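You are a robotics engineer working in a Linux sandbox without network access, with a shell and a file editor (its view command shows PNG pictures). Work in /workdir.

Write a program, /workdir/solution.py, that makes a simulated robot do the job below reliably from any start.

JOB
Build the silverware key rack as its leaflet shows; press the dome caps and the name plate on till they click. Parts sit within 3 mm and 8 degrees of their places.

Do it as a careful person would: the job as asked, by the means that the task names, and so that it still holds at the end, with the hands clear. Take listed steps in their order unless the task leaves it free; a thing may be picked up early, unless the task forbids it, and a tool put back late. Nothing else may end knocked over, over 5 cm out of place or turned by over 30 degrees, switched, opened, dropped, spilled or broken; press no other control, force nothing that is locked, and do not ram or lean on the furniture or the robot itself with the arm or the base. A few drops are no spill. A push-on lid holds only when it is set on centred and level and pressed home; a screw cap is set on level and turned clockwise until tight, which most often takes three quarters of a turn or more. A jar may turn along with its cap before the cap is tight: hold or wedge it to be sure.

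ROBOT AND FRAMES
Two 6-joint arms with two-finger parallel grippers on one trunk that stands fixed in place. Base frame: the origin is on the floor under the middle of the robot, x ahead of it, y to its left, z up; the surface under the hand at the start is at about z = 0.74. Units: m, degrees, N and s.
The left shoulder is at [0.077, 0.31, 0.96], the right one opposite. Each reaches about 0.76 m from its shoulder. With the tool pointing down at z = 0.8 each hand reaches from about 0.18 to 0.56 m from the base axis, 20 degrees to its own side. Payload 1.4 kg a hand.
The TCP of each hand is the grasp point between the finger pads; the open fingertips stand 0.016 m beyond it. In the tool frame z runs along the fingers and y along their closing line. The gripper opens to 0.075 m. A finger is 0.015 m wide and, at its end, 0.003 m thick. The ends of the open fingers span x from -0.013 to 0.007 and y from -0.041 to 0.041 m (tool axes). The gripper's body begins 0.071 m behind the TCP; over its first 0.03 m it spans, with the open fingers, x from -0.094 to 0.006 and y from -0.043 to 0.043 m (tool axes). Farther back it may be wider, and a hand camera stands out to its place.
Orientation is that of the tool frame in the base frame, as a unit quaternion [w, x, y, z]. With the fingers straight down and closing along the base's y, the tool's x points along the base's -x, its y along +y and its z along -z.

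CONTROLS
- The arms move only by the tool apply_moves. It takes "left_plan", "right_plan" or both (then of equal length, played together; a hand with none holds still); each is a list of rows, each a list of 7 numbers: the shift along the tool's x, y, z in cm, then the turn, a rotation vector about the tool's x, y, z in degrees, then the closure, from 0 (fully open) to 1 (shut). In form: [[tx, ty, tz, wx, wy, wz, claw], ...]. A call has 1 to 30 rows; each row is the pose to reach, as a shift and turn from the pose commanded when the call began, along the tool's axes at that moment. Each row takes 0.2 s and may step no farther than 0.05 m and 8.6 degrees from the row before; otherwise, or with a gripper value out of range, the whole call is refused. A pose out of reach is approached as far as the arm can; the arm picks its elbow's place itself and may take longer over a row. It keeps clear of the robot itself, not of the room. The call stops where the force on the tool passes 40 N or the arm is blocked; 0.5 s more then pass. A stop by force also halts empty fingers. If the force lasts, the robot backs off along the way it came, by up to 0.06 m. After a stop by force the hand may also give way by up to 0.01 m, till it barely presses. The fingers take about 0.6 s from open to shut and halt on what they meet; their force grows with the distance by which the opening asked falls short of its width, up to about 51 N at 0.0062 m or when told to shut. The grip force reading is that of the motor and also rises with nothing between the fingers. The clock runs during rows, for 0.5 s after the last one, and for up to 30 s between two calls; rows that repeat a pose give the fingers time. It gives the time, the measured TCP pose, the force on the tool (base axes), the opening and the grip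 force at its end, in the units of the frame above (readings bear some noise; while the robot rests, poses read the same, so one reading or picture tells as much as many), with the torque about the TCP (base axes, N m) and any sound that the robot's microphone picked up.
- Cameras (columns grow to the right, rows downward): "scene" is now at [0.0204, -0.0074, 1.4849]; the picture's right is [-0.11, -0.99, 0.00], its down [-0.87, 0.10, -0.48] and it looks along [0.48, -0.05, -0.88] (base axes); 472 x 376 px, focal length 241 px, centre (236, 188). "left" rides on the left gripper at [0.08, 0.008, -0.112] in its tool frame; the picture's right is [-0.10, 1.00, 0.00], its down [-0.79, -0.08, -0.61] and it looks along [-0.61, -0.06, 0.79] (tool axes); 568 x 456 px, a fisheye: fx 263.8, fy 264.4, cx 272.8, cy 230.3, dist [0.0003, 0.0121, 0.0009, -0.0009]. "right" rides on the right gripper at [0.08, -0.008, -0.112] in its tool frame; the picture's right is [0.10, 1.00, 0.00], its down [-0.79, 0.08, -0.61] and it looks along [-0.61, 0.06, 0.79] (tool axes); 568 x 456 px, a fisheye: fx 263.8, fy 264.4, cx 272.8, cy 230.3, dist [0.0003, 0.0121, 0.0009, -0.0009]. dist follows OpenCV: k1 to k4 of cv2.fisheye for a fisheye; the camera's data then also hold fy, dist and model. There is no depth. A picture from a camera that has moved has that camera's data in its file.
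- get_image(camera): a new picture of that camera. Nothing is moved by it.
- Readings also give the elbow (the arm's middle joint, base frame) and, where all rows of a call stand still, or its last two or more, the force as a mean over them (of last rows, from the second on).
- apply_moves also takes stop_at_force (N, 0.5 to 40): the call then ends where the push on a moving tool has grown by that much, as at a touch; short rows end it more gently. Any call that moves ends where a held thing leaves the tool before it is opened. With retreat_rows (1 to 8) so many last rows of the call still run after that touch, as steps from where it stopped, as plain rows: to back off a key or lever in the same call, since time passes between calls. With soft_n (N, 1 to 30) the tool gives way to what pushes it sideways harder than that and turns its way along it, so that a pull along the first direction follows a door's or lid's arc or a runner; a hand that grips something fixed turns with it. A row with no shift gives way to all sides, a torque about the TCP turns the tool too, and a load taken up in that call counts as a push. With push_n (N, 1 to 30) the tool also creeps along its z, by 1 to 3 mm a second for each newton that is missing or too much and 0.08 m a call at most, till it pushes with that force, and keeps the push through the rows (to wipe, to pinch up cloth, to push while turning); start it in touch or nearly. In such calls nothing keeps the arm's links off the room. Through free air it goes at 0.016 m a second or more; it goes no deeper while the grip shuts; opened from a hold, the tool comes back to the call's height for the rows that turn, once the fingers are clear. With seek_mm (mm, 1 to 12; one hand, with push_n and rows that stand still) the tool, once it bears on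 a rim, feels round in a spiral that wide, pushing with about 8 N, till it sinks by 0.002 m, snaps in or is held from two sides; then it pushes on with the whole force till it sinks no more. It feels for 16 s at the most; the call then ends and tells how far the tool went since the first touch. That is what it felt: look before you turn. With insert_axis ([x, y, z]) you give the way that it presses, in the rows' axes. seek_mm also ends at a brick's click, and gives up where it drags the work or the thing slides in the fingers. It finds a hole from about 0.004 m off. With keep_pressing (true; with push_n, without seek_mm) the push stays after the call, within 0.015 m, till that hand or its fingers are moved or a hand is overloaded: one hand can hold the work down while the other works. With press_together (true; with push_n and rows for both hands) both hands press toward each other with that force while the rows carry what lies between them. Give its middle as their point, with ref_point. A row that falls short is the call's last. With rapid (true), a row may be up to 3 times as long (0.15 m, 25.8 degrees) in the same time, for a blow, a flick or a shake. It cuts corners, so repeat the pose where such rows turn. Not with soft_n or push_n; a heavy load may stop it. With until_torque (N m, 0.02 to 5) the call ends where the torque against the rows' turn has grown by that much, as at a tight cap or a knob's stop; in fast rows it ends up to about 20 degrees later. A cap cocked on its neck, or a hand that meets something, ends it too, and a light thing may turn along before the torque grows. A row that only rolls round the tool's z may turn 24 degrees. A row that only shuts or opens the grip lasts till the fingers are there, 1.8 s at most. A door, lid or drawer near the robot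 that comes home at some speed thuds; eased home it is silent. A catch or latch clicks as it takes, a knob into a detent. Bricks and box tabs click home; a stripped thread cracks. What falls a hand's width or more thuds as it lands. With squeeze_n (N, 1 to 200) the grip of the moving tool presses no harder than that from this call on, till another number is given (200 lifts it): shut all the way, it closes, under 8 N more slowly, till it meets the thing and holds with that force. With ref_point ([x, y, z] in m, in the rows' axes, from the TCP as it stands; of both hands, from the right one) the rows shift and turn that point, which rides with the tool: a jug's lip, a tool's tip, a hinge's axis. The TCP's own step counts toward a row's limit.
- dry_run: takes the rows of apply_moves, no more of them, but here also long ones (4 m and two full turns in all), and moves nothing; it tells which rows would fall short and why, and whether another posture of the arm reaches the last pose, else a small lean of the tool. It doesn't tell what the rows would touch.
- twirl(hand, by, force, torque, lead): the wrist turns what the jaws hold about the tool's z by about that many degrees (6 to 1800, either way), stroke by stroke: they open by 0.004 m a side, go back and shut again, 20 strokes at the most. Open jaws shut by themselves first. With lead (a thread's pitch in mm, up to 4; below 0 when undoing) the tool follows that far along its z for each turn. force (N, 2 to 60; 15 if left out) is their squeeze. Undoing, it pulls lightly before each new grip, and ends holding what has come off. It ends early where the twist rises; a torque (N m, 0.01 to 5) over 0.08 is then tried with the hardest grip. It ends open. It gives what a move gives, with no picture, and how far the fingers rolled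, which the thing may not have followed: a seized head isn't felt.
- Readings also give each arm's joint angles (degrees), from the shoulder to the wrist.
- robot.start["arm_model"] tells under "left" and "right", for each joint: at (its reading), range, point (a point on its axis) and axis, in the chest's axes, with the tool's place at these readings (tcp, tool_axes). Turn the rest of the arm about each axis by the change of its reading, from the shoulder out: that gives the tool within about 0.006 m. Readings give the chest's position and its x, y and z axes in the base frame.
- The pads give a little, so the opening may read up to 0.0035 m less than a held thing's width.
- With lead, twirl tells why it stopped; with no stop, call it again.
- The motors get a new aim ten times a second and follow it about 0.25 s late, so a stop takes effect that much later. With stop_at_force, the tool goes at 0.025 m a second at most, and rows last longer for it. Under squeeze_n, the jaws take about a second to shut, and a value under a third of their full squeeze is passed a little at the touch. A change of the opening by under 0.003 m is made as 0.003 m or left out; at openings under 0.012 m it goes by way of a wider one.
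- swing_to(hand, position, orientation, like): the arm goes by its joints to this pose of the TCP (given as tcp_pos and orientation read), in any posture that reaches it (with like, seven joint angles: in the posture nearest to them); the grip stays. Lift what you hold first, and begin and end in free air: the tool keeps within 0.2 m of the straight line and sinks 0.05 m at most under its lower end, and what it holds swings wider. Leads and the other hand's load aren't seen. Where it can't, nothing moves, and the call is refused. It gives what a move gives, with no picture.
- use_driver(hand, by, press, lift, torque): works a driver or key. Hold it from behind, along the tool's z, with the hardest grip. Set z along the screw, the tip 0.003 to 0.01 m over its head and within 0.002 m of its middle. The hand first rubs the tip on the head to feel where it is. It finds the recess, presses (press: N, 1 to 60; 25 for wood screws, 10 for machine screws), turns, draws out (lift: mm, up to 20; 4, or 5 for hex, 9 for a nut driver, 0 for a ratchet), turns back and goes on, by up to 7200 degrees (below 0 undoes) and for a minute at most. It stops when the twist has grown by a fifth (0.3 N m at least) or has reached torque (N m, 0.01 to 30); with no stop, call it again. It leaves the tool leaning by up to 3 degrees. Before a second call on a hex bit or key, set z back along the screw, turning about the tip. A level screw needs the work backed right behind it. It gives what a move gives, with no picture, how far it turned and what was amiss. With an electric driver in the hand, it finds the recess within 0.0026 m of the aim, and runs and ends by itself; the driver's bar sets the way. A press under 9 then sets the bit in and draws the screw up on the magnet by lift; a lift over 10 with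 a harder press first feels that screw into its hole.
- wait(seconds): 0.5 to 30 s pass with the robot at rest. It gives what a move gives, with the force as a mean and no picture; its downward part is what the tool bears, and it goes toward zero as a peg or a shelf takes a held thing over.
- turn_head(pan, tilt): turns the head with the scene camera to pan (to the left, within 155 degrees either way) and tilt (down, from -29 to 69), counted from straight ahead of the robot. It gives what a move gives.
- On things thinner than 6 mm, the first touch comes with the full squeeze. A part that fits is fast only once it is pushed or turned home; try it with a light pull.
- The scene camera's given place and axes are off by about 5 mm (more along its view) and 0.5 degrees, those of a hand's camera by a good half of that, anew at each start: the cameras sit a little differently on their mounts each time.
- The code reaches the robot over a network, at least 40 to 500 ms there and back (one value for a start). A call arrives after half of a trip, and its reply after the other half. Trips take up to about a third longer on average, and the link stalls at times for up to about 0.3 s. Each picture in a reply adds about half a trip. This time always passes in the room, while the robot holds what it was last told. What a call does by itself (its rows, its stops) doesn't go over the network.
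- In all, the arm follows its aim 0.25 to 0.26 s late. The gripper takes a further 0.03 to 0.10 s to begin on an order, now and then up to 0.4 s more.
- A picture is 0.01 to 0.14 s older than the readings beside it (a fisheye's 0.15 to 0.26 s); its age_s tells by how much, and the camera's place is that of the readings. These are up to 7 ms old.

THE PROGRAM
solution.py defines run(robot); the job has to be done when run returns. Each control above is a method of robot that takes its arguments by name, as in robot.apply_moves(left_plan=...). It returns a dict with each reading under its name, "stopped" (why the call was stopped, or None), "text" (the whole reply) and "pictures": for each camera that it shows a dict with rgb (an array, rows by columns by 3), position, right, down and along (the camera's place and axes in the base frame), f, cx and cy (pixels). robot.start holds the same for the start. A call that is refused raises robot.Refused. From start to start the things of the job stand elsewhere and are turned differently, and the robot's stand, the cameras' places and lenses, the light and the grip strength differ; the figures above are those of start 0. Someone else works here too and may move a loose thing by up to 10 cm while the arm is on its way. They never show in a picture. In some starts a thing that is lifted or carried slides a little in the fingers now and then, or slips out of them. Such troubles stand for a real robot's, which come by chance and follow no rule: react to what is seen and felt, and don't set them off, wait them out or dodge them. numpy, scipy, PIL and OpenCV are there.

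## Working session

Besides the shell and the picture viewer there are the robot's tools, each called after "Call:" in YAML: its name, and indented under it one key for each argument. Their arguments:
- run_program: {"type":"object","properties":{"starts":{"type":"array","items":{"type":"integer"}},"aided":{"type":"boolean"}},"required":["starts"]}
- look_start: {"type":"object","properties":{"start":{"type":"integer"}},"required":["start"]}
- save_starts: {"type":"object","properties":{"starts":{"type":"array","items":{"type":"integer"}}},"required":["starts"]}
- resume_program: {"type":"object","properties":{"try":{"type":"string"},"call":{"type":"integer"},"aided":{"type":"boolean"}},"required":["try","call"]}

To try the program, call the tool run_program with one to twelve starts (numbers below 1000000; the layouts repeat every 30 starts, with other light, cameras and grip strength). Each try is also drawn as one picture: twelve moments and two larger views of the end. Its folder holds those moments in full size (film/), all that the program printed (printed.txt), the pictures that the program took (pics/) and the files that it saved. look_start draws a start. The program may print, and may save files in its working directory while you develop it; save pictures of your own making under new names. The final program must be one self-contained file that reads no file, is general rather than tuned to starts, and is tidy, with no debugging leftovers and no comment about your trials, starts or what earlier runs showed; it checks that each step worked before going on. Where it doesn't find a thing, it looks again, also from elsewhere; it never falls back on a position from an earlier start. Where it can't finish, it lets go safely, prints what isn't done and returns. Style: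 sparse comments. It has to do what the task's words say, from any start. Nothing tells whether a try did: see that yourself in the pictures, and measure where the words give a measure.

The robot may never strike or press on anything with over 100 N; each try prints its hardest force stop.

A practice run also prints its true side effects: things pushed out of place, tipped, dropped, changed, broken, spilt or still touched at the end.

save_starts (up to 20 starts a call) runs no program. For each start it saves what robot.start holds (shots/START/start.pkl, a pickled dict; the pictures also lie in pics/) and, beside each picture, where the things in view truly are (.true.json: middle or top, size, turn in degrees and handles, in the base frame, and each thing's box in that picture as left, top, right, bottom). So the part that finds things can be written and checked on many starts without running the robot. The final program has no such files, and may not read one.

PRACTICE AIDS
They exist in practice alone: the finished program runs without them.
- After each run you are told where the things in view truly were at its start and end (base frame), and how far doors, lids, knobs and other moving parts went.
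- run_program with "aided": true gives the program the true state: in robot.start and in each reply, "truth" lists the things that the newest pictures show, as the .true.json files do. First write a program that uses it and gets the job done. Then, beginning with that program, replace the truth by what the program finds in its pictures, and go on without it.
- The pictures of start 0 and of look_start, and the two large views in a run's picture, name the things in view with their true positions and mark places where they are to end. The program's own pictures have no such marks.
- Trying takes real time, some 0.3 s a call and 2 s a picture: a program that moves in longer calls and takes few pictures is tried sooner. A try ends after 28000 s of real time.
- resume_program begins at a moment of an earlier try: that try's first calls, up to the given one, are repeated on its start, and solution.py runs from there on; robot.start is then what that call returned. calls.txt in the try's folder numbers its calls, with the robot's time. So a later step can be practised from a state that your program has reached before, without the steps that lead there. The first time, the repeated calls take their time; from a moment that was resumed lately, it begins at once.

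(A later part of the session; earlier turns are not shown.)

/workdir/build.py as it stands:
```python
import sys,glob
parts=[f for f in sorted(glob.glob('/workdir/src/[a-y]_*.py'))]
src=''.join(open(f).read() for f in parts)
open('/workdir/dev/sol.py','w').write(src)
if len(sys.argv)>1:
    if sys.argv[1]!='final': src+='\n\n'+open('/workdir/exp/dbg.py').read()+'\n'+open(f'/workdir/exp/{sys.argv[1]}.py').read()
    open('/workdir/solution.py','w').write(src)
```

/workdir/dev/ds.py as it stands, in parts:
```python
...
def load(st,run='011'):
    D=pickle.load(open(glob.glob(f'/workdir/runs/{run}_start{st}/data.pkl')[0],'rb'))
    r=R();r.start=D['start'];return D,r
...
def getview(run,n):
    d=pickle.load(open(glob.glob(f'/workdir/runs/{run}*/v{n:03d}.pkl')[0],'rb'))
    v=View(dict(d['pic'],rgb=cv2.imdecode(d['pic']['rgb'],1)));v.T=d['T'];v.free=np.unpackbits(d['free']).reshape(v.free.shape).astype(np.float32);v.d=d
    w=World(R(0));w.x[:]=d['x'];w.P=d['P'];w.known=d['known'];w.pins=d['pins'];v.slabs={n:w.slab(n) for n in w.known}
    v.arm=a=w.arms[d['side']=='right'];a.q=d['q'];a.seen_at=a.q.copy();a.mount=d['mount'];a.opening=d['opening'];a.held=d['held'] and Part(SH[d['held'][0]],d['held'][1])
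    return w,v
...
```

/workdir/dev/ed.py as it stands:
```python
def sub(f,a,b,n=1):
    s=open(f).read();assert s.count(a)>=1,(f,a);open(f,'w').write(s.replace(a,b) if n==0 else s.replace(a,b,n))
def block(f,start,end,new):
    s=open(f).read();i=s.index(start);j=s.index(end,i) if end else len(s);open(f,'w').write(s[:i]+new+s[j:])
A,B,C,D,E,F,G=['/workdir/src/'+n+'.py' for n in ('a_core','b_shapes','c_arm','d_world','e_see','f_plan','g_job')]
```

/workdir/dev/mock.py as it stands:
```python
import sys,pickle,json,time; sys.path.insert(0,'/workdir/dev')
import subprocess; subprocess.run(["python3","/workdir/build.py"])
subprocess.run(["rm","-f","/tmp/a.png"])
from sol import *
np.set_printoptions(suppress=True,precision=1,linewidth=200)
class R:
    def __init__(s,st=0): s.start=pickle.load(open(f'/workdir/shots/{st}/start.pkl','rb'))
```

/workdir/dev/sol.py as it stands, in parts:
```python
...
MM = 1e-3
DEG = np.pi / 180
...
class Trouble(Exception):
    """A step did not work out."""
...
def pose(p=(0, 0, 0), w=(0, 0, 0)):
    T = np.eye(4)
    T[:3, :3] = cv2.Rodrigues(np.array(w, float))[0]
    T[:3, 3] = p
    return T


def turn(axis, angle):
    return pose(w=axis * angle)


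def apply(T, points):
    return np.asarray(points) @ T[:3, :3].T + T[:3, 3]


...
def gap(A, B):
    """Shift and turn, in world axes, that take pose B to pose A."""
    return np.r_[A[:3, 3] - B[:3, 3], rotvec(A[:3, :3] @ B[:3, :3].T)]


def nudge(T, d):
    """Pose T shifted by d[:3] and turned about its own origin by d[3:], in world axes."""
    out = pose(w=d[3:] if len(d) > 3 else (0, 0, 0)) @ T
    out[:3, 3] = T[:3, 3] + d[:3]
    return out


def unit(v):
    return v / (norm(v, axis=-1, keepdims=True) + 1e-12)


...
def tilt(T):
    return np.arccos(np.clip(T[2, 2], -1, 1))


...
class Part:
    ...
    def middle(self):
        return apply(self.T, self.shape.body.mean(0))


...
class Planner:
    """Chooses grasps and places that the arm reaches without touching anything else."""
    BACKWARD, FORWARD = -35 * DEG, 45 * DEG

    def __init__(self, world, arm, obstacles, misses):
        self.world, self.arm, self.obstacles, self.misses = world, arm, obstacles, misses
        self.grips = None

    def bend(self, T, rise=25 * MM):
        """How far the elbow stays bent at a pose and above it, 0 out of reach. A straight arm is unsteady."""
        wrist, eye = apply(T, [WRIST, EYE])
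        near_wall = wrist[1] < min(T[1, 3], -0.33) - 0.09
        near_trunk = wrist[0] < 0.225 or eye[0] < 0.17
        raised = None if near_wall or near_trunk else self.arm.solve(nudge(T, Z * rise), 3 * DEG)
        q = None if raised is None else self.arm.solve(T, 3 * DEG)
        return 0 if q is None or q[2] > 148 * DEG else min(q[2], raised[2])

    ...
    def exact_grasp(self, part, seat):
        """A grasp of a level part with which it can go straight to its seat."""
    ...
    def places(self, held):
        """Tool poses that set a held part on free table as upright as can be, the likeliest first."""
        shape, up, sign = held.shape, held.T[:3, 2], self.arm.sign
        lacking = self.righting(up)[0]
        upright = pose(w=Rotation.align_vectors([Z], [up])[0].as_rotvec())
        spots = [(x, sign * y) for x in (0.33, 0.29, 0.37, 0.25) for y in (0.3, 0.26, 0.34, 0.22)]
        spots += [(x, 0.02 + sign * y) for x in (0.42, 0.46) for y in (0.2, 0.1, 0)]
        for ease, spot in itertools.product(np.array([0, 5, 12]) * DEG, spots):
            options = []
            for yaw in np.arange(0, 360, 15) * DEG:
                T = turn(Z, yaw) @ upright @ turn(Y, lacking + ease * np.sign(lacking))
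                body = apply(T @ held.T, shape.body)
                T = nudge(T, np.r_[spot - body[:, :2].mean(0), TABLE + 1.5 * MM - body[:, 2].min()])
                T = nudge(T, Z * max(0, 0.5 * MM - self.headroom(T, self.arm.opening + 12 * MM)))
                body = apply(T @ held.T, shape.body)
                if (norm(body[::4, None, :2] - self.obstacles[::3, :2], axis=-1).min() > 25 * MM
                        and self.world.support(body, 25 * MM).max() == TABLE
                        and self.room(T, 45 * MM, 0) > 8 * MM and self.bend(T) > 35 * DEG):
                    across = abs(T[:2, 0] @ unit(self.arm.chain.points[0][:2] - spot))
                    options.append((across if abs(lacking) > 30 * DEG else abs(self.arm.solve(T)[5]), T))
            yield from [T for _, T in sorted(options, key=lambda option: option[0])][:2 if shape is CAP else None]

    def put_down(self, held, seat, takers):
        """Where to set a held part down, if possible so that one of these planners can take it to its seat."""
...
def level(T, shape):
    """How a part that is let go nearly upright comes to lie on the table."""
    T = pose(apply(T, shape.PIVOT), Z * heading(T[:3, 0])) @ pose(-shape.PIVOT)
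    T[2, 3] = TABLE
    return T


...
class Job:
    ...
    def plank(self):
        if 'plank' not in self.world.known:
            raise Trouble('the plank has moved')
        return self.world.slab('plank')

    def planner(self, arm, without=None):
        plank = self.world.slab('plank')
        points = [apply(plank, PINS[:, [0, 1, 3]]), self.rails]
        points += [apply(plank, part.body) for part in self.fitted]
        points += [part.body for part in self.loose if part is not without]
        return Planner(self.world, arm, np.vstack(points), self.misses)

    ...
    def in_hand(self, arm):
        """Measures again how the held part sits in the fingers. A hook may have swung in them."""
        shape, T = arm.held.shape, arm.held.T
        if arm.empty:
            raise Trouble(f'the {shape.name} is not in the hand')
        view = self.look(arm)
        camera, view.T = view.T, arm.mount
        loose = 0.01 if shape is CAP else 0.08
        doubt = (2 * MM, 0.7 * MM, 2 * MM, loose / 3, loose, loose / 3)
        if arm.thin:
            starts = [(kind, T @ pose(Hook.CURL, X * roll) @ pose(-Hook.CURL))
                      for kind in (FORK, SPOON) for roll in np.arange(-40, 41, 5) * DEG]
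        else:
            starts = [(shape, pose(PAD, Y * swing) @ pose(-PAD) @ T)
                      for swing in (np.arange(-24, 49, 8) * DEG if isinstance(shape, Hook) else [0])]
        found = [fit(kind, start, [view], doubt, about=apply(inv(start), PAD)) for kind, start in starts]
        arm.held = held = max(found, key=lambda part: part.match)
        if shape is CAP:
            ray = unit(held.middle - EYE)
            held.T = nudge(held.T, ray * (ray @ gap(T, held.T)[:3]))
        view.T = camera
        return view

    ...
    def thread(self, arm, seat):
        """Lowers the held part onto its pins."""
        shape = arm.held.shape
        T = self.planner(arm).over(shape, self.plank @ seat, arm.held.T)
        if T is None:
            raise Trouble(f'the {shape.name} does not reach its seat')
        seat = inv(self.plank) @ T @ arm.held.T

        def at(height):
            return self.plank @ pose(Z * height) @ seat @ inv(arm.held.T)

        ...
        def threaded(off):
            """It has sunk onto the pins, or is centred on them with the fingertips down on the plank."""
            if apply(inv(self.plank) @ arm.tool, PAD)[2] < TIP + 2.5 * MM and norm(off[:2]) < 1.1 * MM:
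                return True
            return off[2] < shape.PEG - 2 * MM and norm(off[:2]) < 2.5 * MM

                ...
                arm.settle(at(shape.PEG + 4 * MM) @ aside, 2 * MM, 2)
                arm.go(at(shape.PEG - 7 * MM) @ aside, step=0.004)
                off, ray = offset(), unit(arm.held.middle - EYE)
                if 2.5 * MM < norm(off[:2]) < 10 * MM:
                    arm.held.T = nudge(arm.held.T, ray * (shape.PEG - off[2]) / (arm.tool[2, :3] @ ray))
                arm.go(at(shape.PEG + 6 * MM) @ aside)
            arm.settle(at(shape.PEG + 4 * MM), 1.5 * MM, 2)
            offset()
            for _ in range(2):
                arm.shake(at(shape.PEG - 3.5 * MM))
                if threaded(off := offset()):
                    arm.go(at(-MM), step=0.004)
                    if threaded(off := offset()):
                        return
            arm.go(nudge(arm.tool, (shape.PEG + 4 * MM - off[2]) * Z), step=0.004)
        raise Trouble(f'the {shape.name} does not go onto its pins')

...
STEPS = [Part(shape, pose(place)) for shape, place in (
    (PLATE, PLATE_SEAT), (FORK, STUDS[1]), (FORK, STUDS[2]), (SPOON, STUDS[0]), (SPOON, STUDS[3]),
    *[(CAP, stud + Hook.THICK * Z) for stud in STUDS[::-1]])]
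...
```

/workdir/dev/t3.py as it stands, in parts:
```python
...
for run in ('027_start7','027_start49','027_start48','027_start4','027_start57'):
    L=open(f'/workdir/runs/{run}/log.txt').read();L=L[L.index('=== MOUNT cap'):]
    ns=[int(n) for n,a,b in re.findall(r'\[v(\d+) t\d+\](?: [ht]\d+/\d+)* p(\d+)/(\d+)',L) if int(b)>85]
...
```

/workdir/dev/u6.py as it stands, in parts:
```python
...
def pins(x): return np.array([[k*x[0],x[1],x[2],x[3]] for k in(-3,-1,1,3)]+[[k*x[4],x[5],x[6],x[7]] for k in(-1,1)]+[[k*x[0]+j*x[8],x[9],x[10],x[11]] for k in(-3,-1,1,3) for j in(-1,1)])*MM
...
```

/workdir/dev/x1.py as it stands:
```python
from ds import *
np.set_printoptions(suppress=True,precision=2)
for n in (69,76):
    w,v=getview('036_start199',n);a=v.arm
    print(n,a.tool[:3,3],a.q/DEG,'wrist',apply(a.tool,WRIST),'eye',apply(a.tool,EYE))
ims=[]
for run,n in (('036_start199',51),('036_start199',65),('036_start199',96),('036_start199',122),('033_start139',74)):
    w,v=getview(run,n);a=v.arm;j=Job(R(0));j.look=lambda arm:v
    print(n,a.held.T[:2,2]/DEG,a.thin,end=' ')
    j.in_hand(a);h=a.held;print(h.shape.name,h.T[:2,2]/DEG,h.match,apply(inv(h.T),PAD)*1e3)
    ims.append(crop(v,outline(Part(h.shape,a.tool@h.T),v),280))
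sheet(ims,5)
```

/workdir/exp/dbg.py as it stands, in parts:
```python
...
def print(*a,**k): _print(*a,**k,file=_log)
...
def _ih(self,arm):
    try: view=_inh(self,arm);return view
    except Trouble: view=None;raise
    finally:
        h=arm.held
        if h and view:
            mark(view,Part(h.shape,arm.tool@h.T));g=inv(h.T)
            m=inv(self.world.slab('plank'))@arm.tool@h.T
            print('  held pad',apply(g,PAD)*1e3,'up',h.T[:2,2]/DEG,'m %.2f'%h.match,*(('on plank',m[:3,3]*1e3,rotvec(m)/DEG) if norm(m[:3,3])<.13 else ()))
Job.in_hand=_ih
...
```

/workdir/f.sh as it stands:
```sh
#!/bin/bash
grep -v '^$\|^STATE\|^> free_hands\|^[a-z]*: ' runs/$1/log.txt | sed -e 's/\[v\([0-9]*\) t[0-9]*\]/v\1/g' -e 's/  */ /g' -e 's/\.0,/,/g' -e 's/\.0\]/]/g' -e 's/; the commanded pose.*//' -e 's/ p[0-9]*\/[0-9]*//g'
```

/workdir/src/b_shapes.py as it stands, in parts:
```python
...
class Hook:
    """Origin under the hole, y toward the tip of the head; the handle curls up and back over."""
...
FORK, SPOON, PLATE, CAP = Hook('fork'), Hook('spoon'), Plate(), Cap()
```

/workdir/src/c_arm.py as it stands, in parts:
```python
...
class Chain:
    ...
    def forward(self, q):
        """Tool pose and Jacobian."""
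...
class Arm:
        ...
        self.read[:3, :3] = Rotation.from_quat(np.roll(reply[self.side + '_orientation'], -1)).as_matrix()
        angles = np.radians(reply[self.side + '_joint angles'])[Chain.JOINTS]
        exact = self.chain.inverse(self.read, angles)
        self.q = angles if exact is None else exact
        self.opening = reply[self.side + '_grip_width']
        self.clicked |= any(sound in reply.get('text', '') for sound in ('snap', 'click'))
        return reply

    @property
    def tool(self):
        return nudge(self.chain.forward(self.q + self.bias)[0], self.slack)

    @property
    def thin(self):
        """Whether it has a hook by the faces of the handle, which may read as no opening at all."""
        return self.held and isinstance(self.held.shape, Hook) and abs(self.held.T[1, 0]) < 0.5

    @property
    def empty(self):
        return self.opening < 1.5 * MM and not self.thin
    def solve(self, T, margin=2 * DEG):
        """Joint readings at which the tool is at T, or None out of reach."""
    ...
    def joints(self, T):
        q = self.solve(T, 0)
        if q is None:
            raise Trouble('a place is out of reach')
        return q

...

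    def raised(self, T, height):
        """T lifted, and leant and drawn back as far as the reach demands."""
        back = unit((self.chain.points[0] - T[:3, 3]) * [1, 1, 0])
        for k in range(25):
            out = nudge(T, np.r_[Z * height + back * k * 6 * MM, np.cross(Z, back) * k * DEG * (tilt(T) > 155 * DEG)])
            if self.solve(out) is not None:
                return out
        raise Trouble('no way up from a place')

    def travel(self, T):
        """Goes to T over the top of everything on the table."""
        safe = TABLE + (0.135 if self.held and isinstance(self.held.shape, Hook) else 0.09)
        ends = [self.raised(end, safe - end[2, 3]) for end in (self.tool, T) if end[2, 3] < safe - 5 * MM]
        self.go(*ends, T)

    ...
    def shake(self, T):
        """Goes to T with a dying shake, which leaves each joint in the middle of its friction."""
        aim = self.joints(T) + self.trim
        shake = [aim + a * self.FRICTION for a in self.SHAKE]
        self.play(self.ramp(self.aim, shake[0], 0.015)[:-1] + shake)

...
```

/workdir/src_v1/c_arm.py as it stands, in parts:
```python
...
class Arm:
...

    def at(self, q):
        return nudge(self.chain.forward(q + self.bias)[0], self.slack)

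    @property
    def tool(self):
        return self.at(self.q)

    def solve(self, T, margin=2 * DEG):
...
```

View /tmp/a.png

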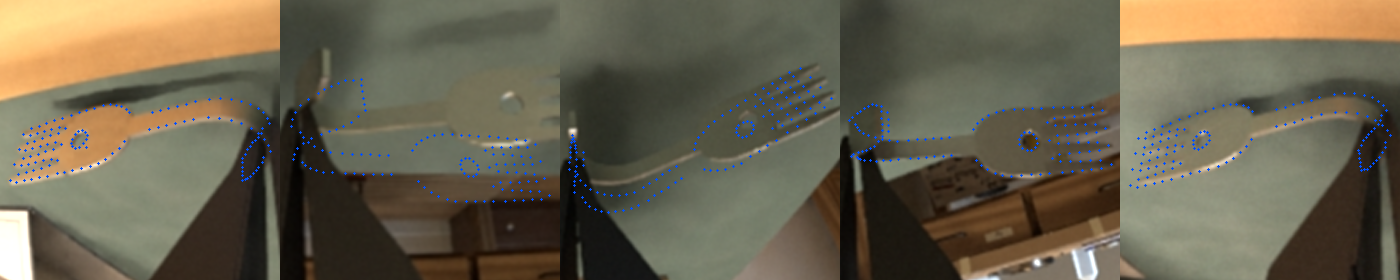

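```bash
cd /workdir/dev && python3 - <<'E'
from ed import *
sub(G,'''            starts = [(kind, T @ pose(Hook.CURL, X * roll) @ pose(-Hook.CURL))
                      for kind in (FORK, SPOON) for roll in np.arange(-40, 41, 5) * DEG]
''','''            starts = [(kind, pose(X * shift) @ T @ pose(Hook.CURL, X * roll) @ pose(-Hook.CURL))
                      for kind in (FORK, SPOON) for roll in np.arange(-40, 41, 5) * DEG
                      for shift in (-4 * MM, 0, 4 * MM, 8 * MM)]
''')
sub(F,"q[2] > 148 * DEG","q[2] > 143 * DEG")
sub(F,"for x in (0.33, 0.29, 0.37, 0.25)","for x in (0.35, 0.38, 0.32, 0.29)")
E
cd .. && python3 build.py && cd dev && python3 x1.py | tail -5 && cat > x2.py <<'E'
from ds import *
import re
np.set_printoptions(suppress=True,precision=2)
for run in ('036_start199','036_start128','036_start124','036_start131'):
    L=open(f'/workdir/runs/{run}/log.txt').read();out=[]
    for m in re.finditer(r'> set_down \w+\n\[v(\d+)',L):
        n=int(m.group(1));k=int(re.findall(r'STATE st(\d)',L[:m.start()])[-1]);S=pickle.load(open(f'/workdir/runs/{run}/st{k}.pkl','rb'))
        w,v=getview(run,n);j=Job(R(0));j.world.x[:]=w.x;j.world.known=w.known;j.fitted=STEPS[:k]
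        a=j.world.arms[v.arm.side=='right'];a.held=v.arm.held;a.opening=v.arm.opening
        P={e:j.planner(e) for e in j.world.arms};seat=j.plank@STEPS[k].T;t=time.time()
        T=P[a].put_down(a.held,seat,list(P.values()));p=Part(a.held.shape,level(T@a.held.T,a.held.shape))
        out.append('%s(%.2f,%.2f t%d %s %.0fs)'%(a.held.shape.name[0],*p.middle[:2],tilt(T@a.held.T)/DEG,'ok' if any(q.exact_grasp(p,seat) for q in P.values()) else 'NO',time.time()-t))
    print(run,*out)
E
python3 x2.py
```

```text
51 [-52.26  -0.06] True fork [-51.91  10.1 ] 0.759808833445873 [  4.9  -63.81  21.85]
65 [51.22 -0.17] True fork [ 50.21 -13.92] 0.32740214340117657 [  5.25 -64.21  16.9 ]
96 [56.58  1.27] True fork [ 48.93 -27.71] 0.39096196994288895 [  1.98 -67.07  20.16]
122 [44.12 -0.16] True fork [ 39.06 -12.1 ] 0.5951941839647749 [  6.35 -63.59  21.38]
74 [-50.62  -3.57] True fork [-51.56   6.94] 0.4312402061878728 [  4.96 -61.56  21.89]
036_start199 f(0.35,0.30 t0 ok 0s) f(0.35,0.29 t78 NO 0s) f(0.35,0.30 t0 ok 0s) s(0.35,0.30 t4 ok 0s) f(0.35,0.30 t12 ok 0s) s(0.35,0.30 t0 ok 0s) s(0.35,0.30 t0 ok 0s) c(0.35,-0.30 t0 ok 1s) c(0.35,-0.30 t0 ok 1s)
036_start128 f(0.35,0.30 t0 ok 0s) f(0.35,0.30 t0 ok 0s) s(0.35,0.30 t0 ok 0s) s(0.35,0.30 t0 ok 0s) c(0.35,-0.30 t0 ok 2s) c(0.35,-0.30 t0 ok 1s) c(0.35,-0.30 t98 ok 1s) c(0.35,-0.30 t12 ok 1s)
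036_start124 f(0.35,0.30 t0 ok 0s) f(0.35,0.30 t0 ok 0s) s(0.35,0.30 t0 ok 0s) s(0.35,0.30 t0 ok 0s) c(0.35,-0.30 t0 ok 2s) c(0.35,-0.30 t0 ok 1s) c(0.35,-0.30 t90 ok 1s) c(0.35,-0.30 t8 ok 1s)
036_start131 f(0.35,0.30 t0 ok 0s) f(0.35,0.30 t0 ok 0s) s(0.35,0.30 t0 ok 0s) s(0.35,0.30 t0 ok 0s) c(0.35,-0.30 t0 ok 1s) c(0.35,-0.30 t0 ok 1s) c(0.35,-0.30 t0 ok 1s) c(0.35,-0.30 t100 ok 1s) c(0.35,-0.30 t3 ok 1s)
```

```bash
cd /workdir && ./f.sh 036_start118 | grep -B12 -A1 "TROUBLE the fork does" | sed -e 's/held pad//' -e 's/on plank//' | cut -c1-150 | tail -13;  ./f.sh 036_start118 | grep -m1 -B18 -A3 "TROUBLE the cap does" | sed -e 's/held pad//' -e 's/on plank//' -e 's/up \[[^]]*\]//'| cut -c1-130
```

```text
v40 o12.4  [ 0.5 -56.4 33.9] up [-15.8 -0.4] m 0.90  [-32.8 -3.3 9.1] [ 3.3 -0.3 -0.4]
v41 o12.4  [ 0.3 -56.4 35.2] up [-18.6 -0.5] m 0.87  [-33.3 -1.6 6.6] [ 3.1 -0.2 -0.9]
settle [-0.7 -0.5 1.5] v42 o12.4  [ 0.2 -55.9 35.8] up [-20.1 -0.3] m 0.89  [-35.7 -4.3 14.8] [ 1.8 0.4 -0.3]
v43 o12.4  [ -0. -56. 35.7] up [-20.5 -0.1] m 0.87  [-34.5 -3.3 6.8] [ 0.5 0.3 -0.1]
v44 o12.4  [ -0.1 -56.2 35.3] up [-19.9 0.1] m 0.87  [-34.9 -4.6 6.3] [-0.5 0.6 0.1]
settle [ 0.4 -0.7 -1.2] v45 o12.4  [ -0.3 -55.8 35.8] up [-21.1 0.3] m 0.87  [-36.2 -5. 11.4] [ 1.4 0.1 -0.3]
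v46 o12.4  [ -0.4 -56. 35.6] up [-21.5 0.4] m 0.86  [-32.9 -5.6 7.4] [0.5 0.1 0.1]
v47 o12.4  [ -0.4 -56.4 35. ] up [-20.3 0.5] m 0.86  [-33.3 -6.2 6.6] [-1.2 0.1 0.1]
settle [-0.3 -0.8 -0.1] v48 o12.4  [ -0.5 -56.4 35.1] up [-20. 0.7] m 0.87  [-36.1 -5.2 11.2] [-0.2 0. -0.1]
v49 o12.4  [ -0.5 -56. 35.3] up [-22.3 0.7] m 0.86  [-35.8 -3.4 7.1] [ 2.6 0. -0.2]
v50 o12.4  [ -0.4 -56.2 34.9] up [-25.3 0.4] m 0.86  [-35.5 -4.4 7.6] [ 3.5 -0.2 -0.2]
 TROUBLE the fork does not go onto its pins
 TRUE fork hook [0.316, -0.014, 0.784] 85.0 3 [0.76, 0.807] rel [-35.2 -22.2 34. ] 0
> pick right
v138 settle [-2.2 0. -2.3] v139 settle [-0.8 0.2 0.2] v140 o16.5  [-1.2 0.1 11. ]  m 0.58
> thread right
v141 o16.5  [-0.7 0. 11.3]  m 0.30  [34.3 -4.9 18.5] [ 0.4 -0.1 59.5]
settle [-0.9 -2.2 -2.4] v142 o16.5  [-0.7 -0.1 11.3]  m 0.35  [32. -2.3 5.8] [-0.3 -0.4 60.1]
settle [-0.2 -0.6 -0.6] v143 o16.5  [ 0.9 -0.2 9.1]  m 0.33  [34.3 -5.9 10.6] [-0.1 0.2 60.1]
v144 o16.5  [ 0.7 -0.1 9. ]  m 0.29  [34.9 -5.7 7.8] [-0.2 0.2 59.9]
v145 o16.5  [ 0.6 -0.3 9. ]  m 0.32  [34.9 -6.6 7.6] [-0.2 -0.2 60. ]
settle [ 0.1 -0.3 0.8] v146 o16.5  [ 1.1 -0.1 9.3]  m 0.32  [35. -6.5 12.5] [ 0. -0.2 59.9]
v147 o16.5  [ 0.6 -0.2 9. ]  m 0.23  [35.5 -5.3 8.1] [-0.2 0.3 59.9]
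v148 o16.5  [ 0.7 -0.6 9. ]  m 0.29  [35.3 -5.3 8.1] [-0.1 0.2 60. ]
settle [-0.9 0.4 1.7] v149 o16.5  [ 0.9 -0.4 9.1]  m 0.29  [33.6 -3.3 7.9] [-0.5 -0.5 60. ]
settle [-0. -0. -0.5] v150 o16.5  [ 1. -0.3 9.1]  m 0.34  [35. -6.4 10.6] [ 0. 0.2 59.9]
v151 o16.5  [ 0.5 -0.2 8.7]  m 0.33  [34.4 -5.8 7.4] [-0.2 0.1 59.9]
v152 o16.5  [ 0.5 -0.2 8.7]  m 0.32  [34.8 -6. 7. ] [-0.4 0.2 60. ]
settle [1.3 0.1 0.7] v153 o16.5  [ 1. -0.2 9.1]  m 0.33  [35.5 -7.5 12.4] [-0.2 -0.3 59.9]
v154 o16.5  [ 0.9 -0.4 9. ]  m 0.24  [36.3 -7.8 8. ] [-0.3 -0.3 60.1]
v155 o16.5  [ 0.7 -0.6 8.9]  m 0.27  [36.2 -7.6 8.1] [-0.2 0.2 60.1]
 TROUBLE the cap does not go onto its pins
 TRUE dome cap [0.312, 0.128, 0.76] -140.0 0 [0.753, 0.767] rel [104.9 -5.9 10. ] 135
 TRUE dome cap [0.308, 0.062, 0.77] -69.0 1 [0.762, 0.777] rel [38.8 -7.6 20. ] -154
> set_down right
```

```bash
cd /workdir/dev && python3 - <<'E'
from ed import *
sub(G,'''        """Lowers the held part onto its pins."""''','''        """Lowers the held part onto its pins, sweeping wider across them with each attempt."""''')
sub(G,'''            for _ in range(2):
                arm.shake(at(shape.PEG - 3.5 * MM))
''','''            sweep = apply(turn(Z, attempt * 60 * DEG), X) * min(attempt, 2) * (1.1 if shape is CAP else 0.6) * MM
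            for side in (1, -1):
                arm.shake(nudge(at(shape.PEG - 3.5 * MM), side * sweep))
''')
sub(G,"return off[2] < shape.PEG - 2 * MM and norm(off[:2]) < 2.5 * MM","return off[2] < shape.PEG - 2 * MM and norm(off[:2]) < 3.2 * MM")
E
cd .. && python3 build.py full && awk 'length>120{print FILENAME": "FNR}' src/*.py
```

```text
(no output)
```

Call:
run_program:
  starts: [118,199,229,148,138,132]
  aided: true

```text
start 118: the program ran to its end; ended at 1091 s after 519 calls; force stops 0; side effects: none; picture: runs/037_start118/film.png
truly, at the start (base frame, m): key rack plank middle [0.471, -0.03, 0.749], turned 14.0 degrees; spoon hook middle [0.527, 0.218, 0.769], turned -108.0 degrees; fork hook middle [0.568, 0.331, 0.769], turned -108.0 degrees; fork hook middle [0.549, 0.274, 0.769], turned -108.0 degrees; spoon hook middle [0.508, 0.161, 0.769], turned -108.0 degrees; dome cap middle [0.588, -0.246, 0.747], turned -31.0 degrees; dome cap middle [0.643, -0.312, 0.747], turned -100.0 degrees; dome cap middle [0.45, -0.35, 0.755], turned -89.0 degrees; dome cap middle [0.507, -0.373, 0.755], turned 147.0 degrees; name plate middle [0.537, -0.288, 0.762], turned -90.0 degrees; trim board middle [0.502, -0.288, 0.75], turned -90.0 degrees; hook board middle [0.54, 0.245, 0.744], turned -108.0 degrees
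truly, at the end (base frame, m): key rack plank middle [0.296, 0.025, 0.749], turned 89.0 degrees; spoon hook middle [0.324, 0.129, 0.772], turned 89.0 degrees; fork hook middle [0.318, -0.011, 0.772], turned 89.0 degrees; fork hook middle [0.319, 0.06, 0.772], turned 89.0 degrees; spoon hook middle [0.32, -0.081, 0.772], turned 89.0 degrees; dome cap middle [0.302, -0.01, 0.76], turned 12.0 degrees; dome cap middle [0.301, -0.08, 0.76], turned -28.0 degrees; dome cap middle [0.304, 0.13, 0.76], turned -136.0 degrees; dome cap middle [0.303, 0.06, 0.76], turned -80.0 degrees; name plate middle [0.25, 0.025, 0.753], turned 89.0 degrees; trim board middle [0.502, -0.288, 0.75], turned -90.0 degrees; hook board middle [0.539, 0.25, 0.744], turned -110.0 degrees
fitted 9 views 166 picks 13 snaps 5 real 1057s cpu 67
e held thing left the tool; the commanded pose is now the measured one

start 199: the program ran to its end; ended at 600 s after 245 calls; force stops 0; side effects: rack hook2 is still touched; picture: runs/037_start199/film.png
truly, at the start (base frame, m): key rack plank middle [0.466, -0.064, 0.749], turned 178.0 degrees; spoon hook middle [0.51, 0.218, 0.769], turned -88.0 degrees; fork hook middle [0.442, 0.37, 0.77], turned -104.0 degrees; fork hook middle [0.612, 0.3, 0.752], turned 85.0 degrees; spoon hook middle [0.512, 0.159, 0.769], turned -88.0 degrees; dome cap middle [0.499, -0.461, 0.747], turned 29.0 degrees; dome cap middle [0.492, -0.292, 0.755], turned 56.0 degrees; dome cap middle [0.478, -0.374, 0.755], turned -90.0 degrees; dome cap middle [0.586, -0.416, 0.747], turned 1.0 degrees; name plate middle [0.545, -0.35, 0.762], turned -90.0 degrees; trim board middle [0.51, -0.35, 0.75], turned -90.0 degrees; hook board middle [0.512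, 0.249, 0.744], turned -88.0 degrees
truly, at the end (base frame, m): key rack plank middle [0.301, 0.023, 0.749], turned 95.0 degrees; spoon hook middle [0.51, 0.218, 0.769], turned -88.0 degrees; fork hook middle [0.326, -0.011, 0.772], turned 95.0 degrees; fork hook middle [0.346, 0.298, 0.752], turned 45.0 degrees; spoon hook middle [0.512, 0.159, 0.769], turned -88.0 degrees; dome cap middle [0.499, -0.461, 0.747], turned 29.0 degrees; dome cap middle [0.492, -0.292, 0.755], turned 56.0 degrees; dome cap middle [0.478, -0.374, 0.755], turned -90.0 degrees; dome cap middle [0.586, -0.416, 0.747], turned 1.0 degrees; name plate middle [0.255, 0.019, 0.753], turned 95.0 degrees; hook board middle [0.512, 0.249, 0.744], turned -88.0 degrees; trim board middle [0.51, -0.35, 0.75], turned -90.0 degrees
fitted 2 views 72 picks 6 snaps 1 real 502s cpu 44
e held thing left the tool; the commanded pose is now the measured one; TROUBLE the plate is not in the hand; TROUBLE no way up from a place; TROUBLE no way up from a place; TROUBLE no way up from a place; TROUBLE no way up from a place; TROUBLE no way up from a place; TROUBLE no way up from a place

start 229: the program ran to its end; ended at 1271 s after 554 calls; force stops 0; side effects: none; picture: runs/037_start229/film.png
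truly, at the start (base frame, m): key rack plank middle [0.466, -0.064, 0.749], turned 178.0 degrees; spoon hook middle [0.51, 0.218, 0.769], turned -88.0 degrees; fork hook middle [0.442, 0.37, 0.77], turned -104.0 degrees; fork hook middle [0.612, 0.3, 0.752], turned 85.0 degrees; spoon hook middle [0.512, 0.159, 0.769], turned -88.0 degrees; dome cap middle [0.499, -0.461, 0.747], turned 29.0 degrees; dome cap middle [0.492, -0.292, 0.755], turned 56.0 degrees; dome cap middle [0.478, -0.374, 0.755], turned -90.0 degrees; dome cap middle [0.586, -0.416, 0.747], turned 1.0 degrees; name plate middle [0.545, -0.35, 0.762], turned -90.0 degrees; hook board middle [0.512, 0.249, 0.744], turned -88.0 degrees; trim board middle [0.51, -0.35, 0.75], turned -90.0 degrees
truly, at the end (base frame, m): key rack plank middle [0.293, 0.021, 0.749], turned 95.0 degrees; spoon hook middle [0.329, -0.081, 0.772], turned 95.0 degrees; fork hook middle [0.319, -0.011, 0.772], turned 96.0 degrees; fork hook middle [0.312, 0.058, 0.772], turned 95.0 degrees; spoon hook middle [0.308, 0.129, 0.772], turned 95.0 degrees; dome cap middle [0.302, -0.013, 0.76], turned 175.0 degrees; dome cap middle [0.289, 0.126, 0.76], turned -1.0 degrees; dome cap middle [0.296, 0.057, 0.76], turned -86.0 degrees; dome cap middle [0.309, -0.083, 0.76], turned 95.0 degrees; name plate middle [0.247, 0.017, 0.753], turned 95.0 degrees; trim board middle [0.51, -0.35, 0.75], turned -90.0 degrees; hook board middle [0.512, 0.249, 0.744], turned -88.0 degrees
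fitted 9 views 175 picks 16 snaps 5 real 1176s cpu 83
e held thing left the tool; the commanded pose is now the measured one; TROUBLE the cap has moved

start 148: the program ran to its end; ended at 1247 s after 526 calls; force stops 0; side effects: none; picture: runs/037_start148/film.png
truly, at the start (base frame, m): key rack plank middle [0.471, -0.03, 0.749], turned 14.0 degrees; spoon hook middle [0.527, 0.218, 0.769], turned -108.0 degrees; fork hook middle [0.568, 0.331, 0.769], turned -108.0 degrees; fork hook middle [0.549, 0.274, 0.769], turned -108.0 degrees; spoon hook middle [0.508, 0.161, 0.769], turned -108.0 degrees; dome cap middle [0.588, -0.246, 0.747], turned -31.0 degrees; dome cap middle [0.643, -0.312, 0.747], turned -100.0 degrees; dome cap middle [0.45, -0.35, 0.755], turned -89.0 degrees; dome cap middle [0.507, -0.373, 0.755], turned 147.0 degrees; name plate middle [0.537, -0.288, 0.762], turned -90.0 degrees; trim board middle [0.502, -0.288, 0.75], turned -90.0 degrees; hook board middle [0.54, 0.245, 0.744], turned -108.0 degrees
truly, at the end (base frame, m): key rack plank middle [0.295, 0.024, 0.749], turned 88.0 degrees; spoon hook middle [0.323, 0.128, 0.772], turned 88.0 degrees; fork hook middle [0.316, -0.012, 0.772], turned 88.0 degrees; fork hook middle [0.317, 0.058, 0.772], turned 89.0 degrees; spoon hook middle [0.317, -0.082, 0.772], turned 88.0 degrees; dome cap middle [0.299, -0.011, 0.76], turned 11.0 degrees; dome cap middle [0.297, -0.081, 0.76], turned -30.0 degrees; dome cap middle [0.304, 0.128, 0.76], turned -156.0 degrees; dome cap middle [0.302, 0.058, 0.76], turned -81.0 degrees; name plate middle [0.249, 0.025, 0.753], turned 88.0 degrees; trim board middle [0.502, -0.288, 0.75], turned -90.0 degrees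; hook board middle [0.54, 0.245, 0.744], turned -108.0 degrees
fitted 9 views 163 picks 14 snaps 5 real 1159s cpu 72
e held thing left the tool; the commanded pose is now the measured one; e held thing left the tool; the commanded pose is now the measured one

start 138: the program ran to its end; ended at 1484 s after 642 calls; force stops 0; side effects: none; picture: runs/037_start138/film.png
truly, at the start (base frame, m): key rack plank middle [0.496, 0.016, 0.749], turned 136.0 degrees; spoon hook middle [0.517, 0.283, 0.769], turned -89.0 degrees; fork hook middle [0.448, 0.435, 0.769], turned -105.0 degrees; fork hook middle [0.663, 0.472, 0.761], turned 5.0 degrees; spoon hook middle [0.518, 0.223, 0.769], turned -89.0 degrees; dome cap middle [0.501, -0.276, 0.755], turned -163.0 degrees; dome cap middle [0.585, -0.164, 0.751], turned 178.0 degrees; dome cap middle [0.433, -0.353, 0.747], turned 71.0 degrees; dome cap middle [0.586, -0.317, 0.747], turned -11.0 degrees; name plate middle [0.545, -0.25, 0.762], turned -90.0 degrees; hook board middle [0.52, 0.313, 0.744], turned -89.0 degrees; trim board middle [0.51, -0.25, 0.75], turned -90.0 degrees
truly, at the end (base frame, m): key rack plank middle [0.303, 0.014, 0.749], turned 94.0 degrees; spoon hook middle [0.321, 0.12, 0.772], turned 94.0 degrees; fork hook middle [0.327, -0.018, 0.772], turned 94.0 degrees; fork hook middle [0.322, 0.051, 0.772], turned 94.0 degrees; spoon hook middle [0.336, -0.089, 0.772], turned 94.0 degrees; dome cap middle [0.302, 0.12, 0.76], turned 148.0 degrees; dome cap middle [0.311, -0.02, 0.76], turned -144.0 degrees; dome cap middle [0.307, 0.05, 0.76], turned -171.0 degrees; dome cap middle [0.316, -0.09, 0.76], turned 77.0 degrees; name plate middle [0.257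, 0.011, 0.753], turned 94.0 degrees; trim board middle [0.506, -0.254, 0.75], turned -88.0 degrees; hook board middle [0.52, 0.313, 0.744], turned -89.0 degrees
fitted 9 views 198 picks 19 snaps 5 real 1338s cpu 102
e held thing left the tool; the commanded pose is now the measured one; e held thing left the tool; the commanded pose is now the measured one; e held thing left the tool; the commanded pose is now the measured one; e held thing left the tool; the commanded pose is now the measured one; e held thing left the tool; the commanded pose is now the measured one; TROUBLE the cap has moved

start 132: the program ran to its end; ended at 1361 s after 600 calls; force stops 0; side effects: none; picture: runs/037_start132/film.png
truly, at the start (base frame, m): key rack plank middle [0.482, 0.034, 0.749], turned -11.0 degrees; spoon hook middle [0.516, 0.285, 0.769], turned -86.0 degrees; fork hook middle [0.511, 0.405, 0.769], turned -86.0 degrees; fork hook middle [0.515, 0.345, 0.769], turned -86.0 degrees; spoon hook middle [0.52, 0.225, 0.769], turned -86.0 degrees; dome cap middle [0.529, -0.166, 0.755], turned 163.0 degrees; dome cap middle [0.42, -0.175, 0.747], turned -79.0 degrees; dome cap middle [0.489, -0.158, 0.755], turned 125.0 degrees; dome cap middle [0.493, -0.207, 0.755], turned 55.0 degrees; name plate middle [0.545, -0.25, 0.762], turned -90.0 degrees; hook board middle [0.517, 0.315, 0.744], turned -86.0 degrees; trim board middle [0.51, -0.25, 0.75], turned -90.0 degrees
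truly, at the end (base frame, m): key rack plank middle [0.306, 0.023, 0.749], turned 88.0 degrees; spoon hook middle [0.335, 0.126, 0.772], turned 88.0 degrees; fork hook middle [0.327, -0.013, 0.772], turned 88.0 degrees; fork hook middle [0.33, 0.057, 0.772], turned 88.0 degrees; spoon hook middle [0.327, -0.083, 0.772], turned 88.0 degrees; dome cap middle [0.311, -0.013, 0.76], turned -66.0 degrees; dome cap middle [0.308, -0.083, 0.76], turned -9.0 degrees; dome cap middle [0.313, 0.057, 0.76], turned -124.0 degrees; dome cap middle [0.315, 0.127, 0.76], turned -6.0 degrees; name plate middle [0.26, 0.024, 0.753], turned 88.0 degrees; trim board middle [0.51, -0.251, 0.75], turned -90.0 degrees; hook board middle [0.517, 0.315, 0.744], turned -86.0 degrees
fitted 9 views 191 picks 17 snaps 5 real 1304s cpu 84
e held thing left the tool; the commanded pose is now the measured one; e held thing left the tool; the commanded pose is now the measured one; TROUBLE no way up from a place
```

```bash
cd /workdir && ./f.sh 037_start199 | grep -m1 -B5 "no way up" | cut -c1-170; ./f.sh 037_start132 | grep -m1 -B4 "no way up" | cut -c1-170; cd dev; python3 - <<'E'
from ds import *
import re
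np.set_printoptions(suppress=True,precision=2)
for run in ('037_start199','037_start132'):
    L=open(f'/workdir/runs/{run}/log.txt').read();n=int(re.findall(r'\[v(\d+) ',L[:L.index('no way up')])[-1])
    w,v=getview(run,n);a=v.arm
    print(n,a.tool[:3].round(2).tolist(),a.q/DEG)
print(a.chain.limits.T/DEG)
E
```

```text
> set_down left
v68 o3.5 settle [-4.8 -1.7 -7. ] > let_go left
v69 v70 detect [('spoon', [357, 303, 754], 83, 0.57)]
> pick left
v71 settle [-1.6 0.5 -0.7] v72 settle [-0.1 -0.3 2.2] 
 TROUBLE no way up from a place
> pick right
v169 settle [-1.6 -2. -1.1] v170 settle [ 0.3 -0. 1.3] v171 o16.5 held pad [ 0.3 -0.6 3.7] up [-38. 0.3] m 0.54
> set_down right
v172 o16.5 settle [1.7 1.2 1.8] > let_go right
 TROUBLE no way up from a place
72 [[0.39, -0.9, -0.21, 0.39], [-0.86, -0.43, 0.27, 0.31], [-0.33, 0.08, -0.94, 0.76]] [ -2.41  39.29 105.08  54.46 106.   114.83]
172 [[-0.02, 1.0, -0.01, 0.35], [0.71, 0.01, -0.7, -0.28], [-0.7, -0.02, -0.71, 0.78]] [ 19.82  30.87 119.92  44.68 129.77 113.8 ]
[[-148.  -88.   24.  -88.    2. -118.]
 [ 173.  118.  158.   88.  178.  118.]]
```

```bash
cd /workdir/dev && python3 - <<'E'
from ed import *
sub(C,'''    @property
    def tool(self):
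        return nudge(self.chain.forward(self.q + self.bias)[0], self.slack)
''','''    def at(self, q):
        return nudge(self.chain.forward(q + self.bias)[0], self.slack)

    @property
    def tool(self):
        return self.at(self.q)
''')
block(C,"    def raised(self","    def travel",'''    def raised(self, T, height):
        """T lifted, and leant, turned and drawn back as far as the reach and the joints' limits demand."""
        back = unit((self.chain.points[0] - T[:3, 3]) * [1, 1, 0])
        low, high = self.chain.limits.T
        for k in range(25):
            out = nudge(T, np.r_[Z * height + back * k * 6 * MM, np.cross(Z, back) * k * DEG * (tilt(T) > 155 * DEG)])
            if (q := self.solve(out, -15 * DEG)) is not None:
                near = self.at(np.clip(q, low + 2 * DEG, high - 2 * DEG))
                if norm(gap(near, out)[:3]) < (3 + k) * MM:
                    return near
        raise Trouble('no way up from a place')

''')
sub(F,"self.arm.solve(nudge(T, Z * rise), 3 * DEG)","self.arm.solve(nudge(T, Z * rise), self.MARGIN)")
sub(F,"self.arm.solve(T, 3 * DEG)","self.arm.solve(T, self.MARGIN)")
sub(F,"    BACKWARD, FORWARD = -35 * DEG, 45 * DEG\n","    BACKWARD, FORWARD = -35 * DEG, 45 * DEG\n    MARGIN = np.array([3, 3, 3, 4, 4, 7]) * DEG\n")
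E
cd .. && python3 build.py full && awk 'length>120{print FILENAME": "FNR}' src/*.py; cd dev; python3 - <<'E'
from ds import *
np.set_printoptions(suppress=True,precision=1)
w,v=getview('037_start199',72);a=v.arm
for roll in (114,117,119.5):
    a.q[5]=roll*DEG;T=a.raised(a.tool,.04);print(gap(T,a.tool)[:3]*1e3,a.joints(T)/DEG)
rng=np.random.default_rng(0);bad=n=0;low,high=a.chain.limits.T
while n<400:
    q=rng.uniform(low-.02,high+.02);T=a.at(q)
    if .745<T[2,3]<.8 and tilt(T)>130*DEG and .25<T[0,3] and abs(q[0])<1.3 and q[1]>-.3:
        n+=1;a.q=q
        try: a.joints(a.raised(a.raised(T,.04),.08))
        except Trouble as e: bad+=1;print(q/DEG,e) if bad<5 else 0
print(bad,n)
E
python3 x2.py | cut -c1-200 | head -2
```

```text
[-0.  0. 40.] [ -2.4  34.  102.9  61.9 106.  114. ]
[-0.7 -0.4 40.1] [ -2.4  34.  102.9  61.9 106.  116. ]
[-2.4 -1.3 40.2] [ -2.4  34.  102.9  61.9 106.  116. ]
[  1.2  29.4 156.6 -35.7  89.9  87.3] no way up from a place
[-37.6  27.1 159.1 -40.1 105.2  88.5] no way up from a place
[ 36.2  26.  159.  -45.1  93.8 117.4] no way up from a place
[  3.   23.8 158.7 -37.4  82.3 -55.8] no way up from a place
7 400
036_start199 f(0.35,0.30 t0 ok 0s) f(0.35,0.31 t78 ok 0s) f(0.35,0.30 t0 ok 0s) s(0.35,0.30 t4 ok 0s) f(0.35,0.30 t12 ok 0s) s(0.35,0.30 t0 ok 0s) s(0.35,0.30 t0 ok 0s) c(0.35,-0.30 t0 ok 2s) c(0.35,-
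036_start128 f(0.35,0.30 t0 ok 0s) f(0.35,0.30 t0 ok 0s) s(0.35,0.30 t0 ok 0s) s(0.35,0.30 t0 ok 0s) c(0.35,-0.30 t0 ok 2s) c(0.35,-0.30 t0 ok 2s) c(0.35,-0.30 t98 ok 1s) c(0.35,-0.30 t12 ok 2s)
```

```bash
cd /workdir && rm -rf src_v3 && cp -r src src_v3 && python3 build.py final && wc -l solution.py && grep -n "open(\|pickle\|truth\|import " solution.py && python3 -c "import solution"
```

```text
1837 solution.py
7:import collections
8:import contextlib
9:import functools
10:import itertools
12:import cv2
13:import numpy as np
14:from numpy.linalg import inv, norm
15:from scipy.spatial.transform import Rotation
```

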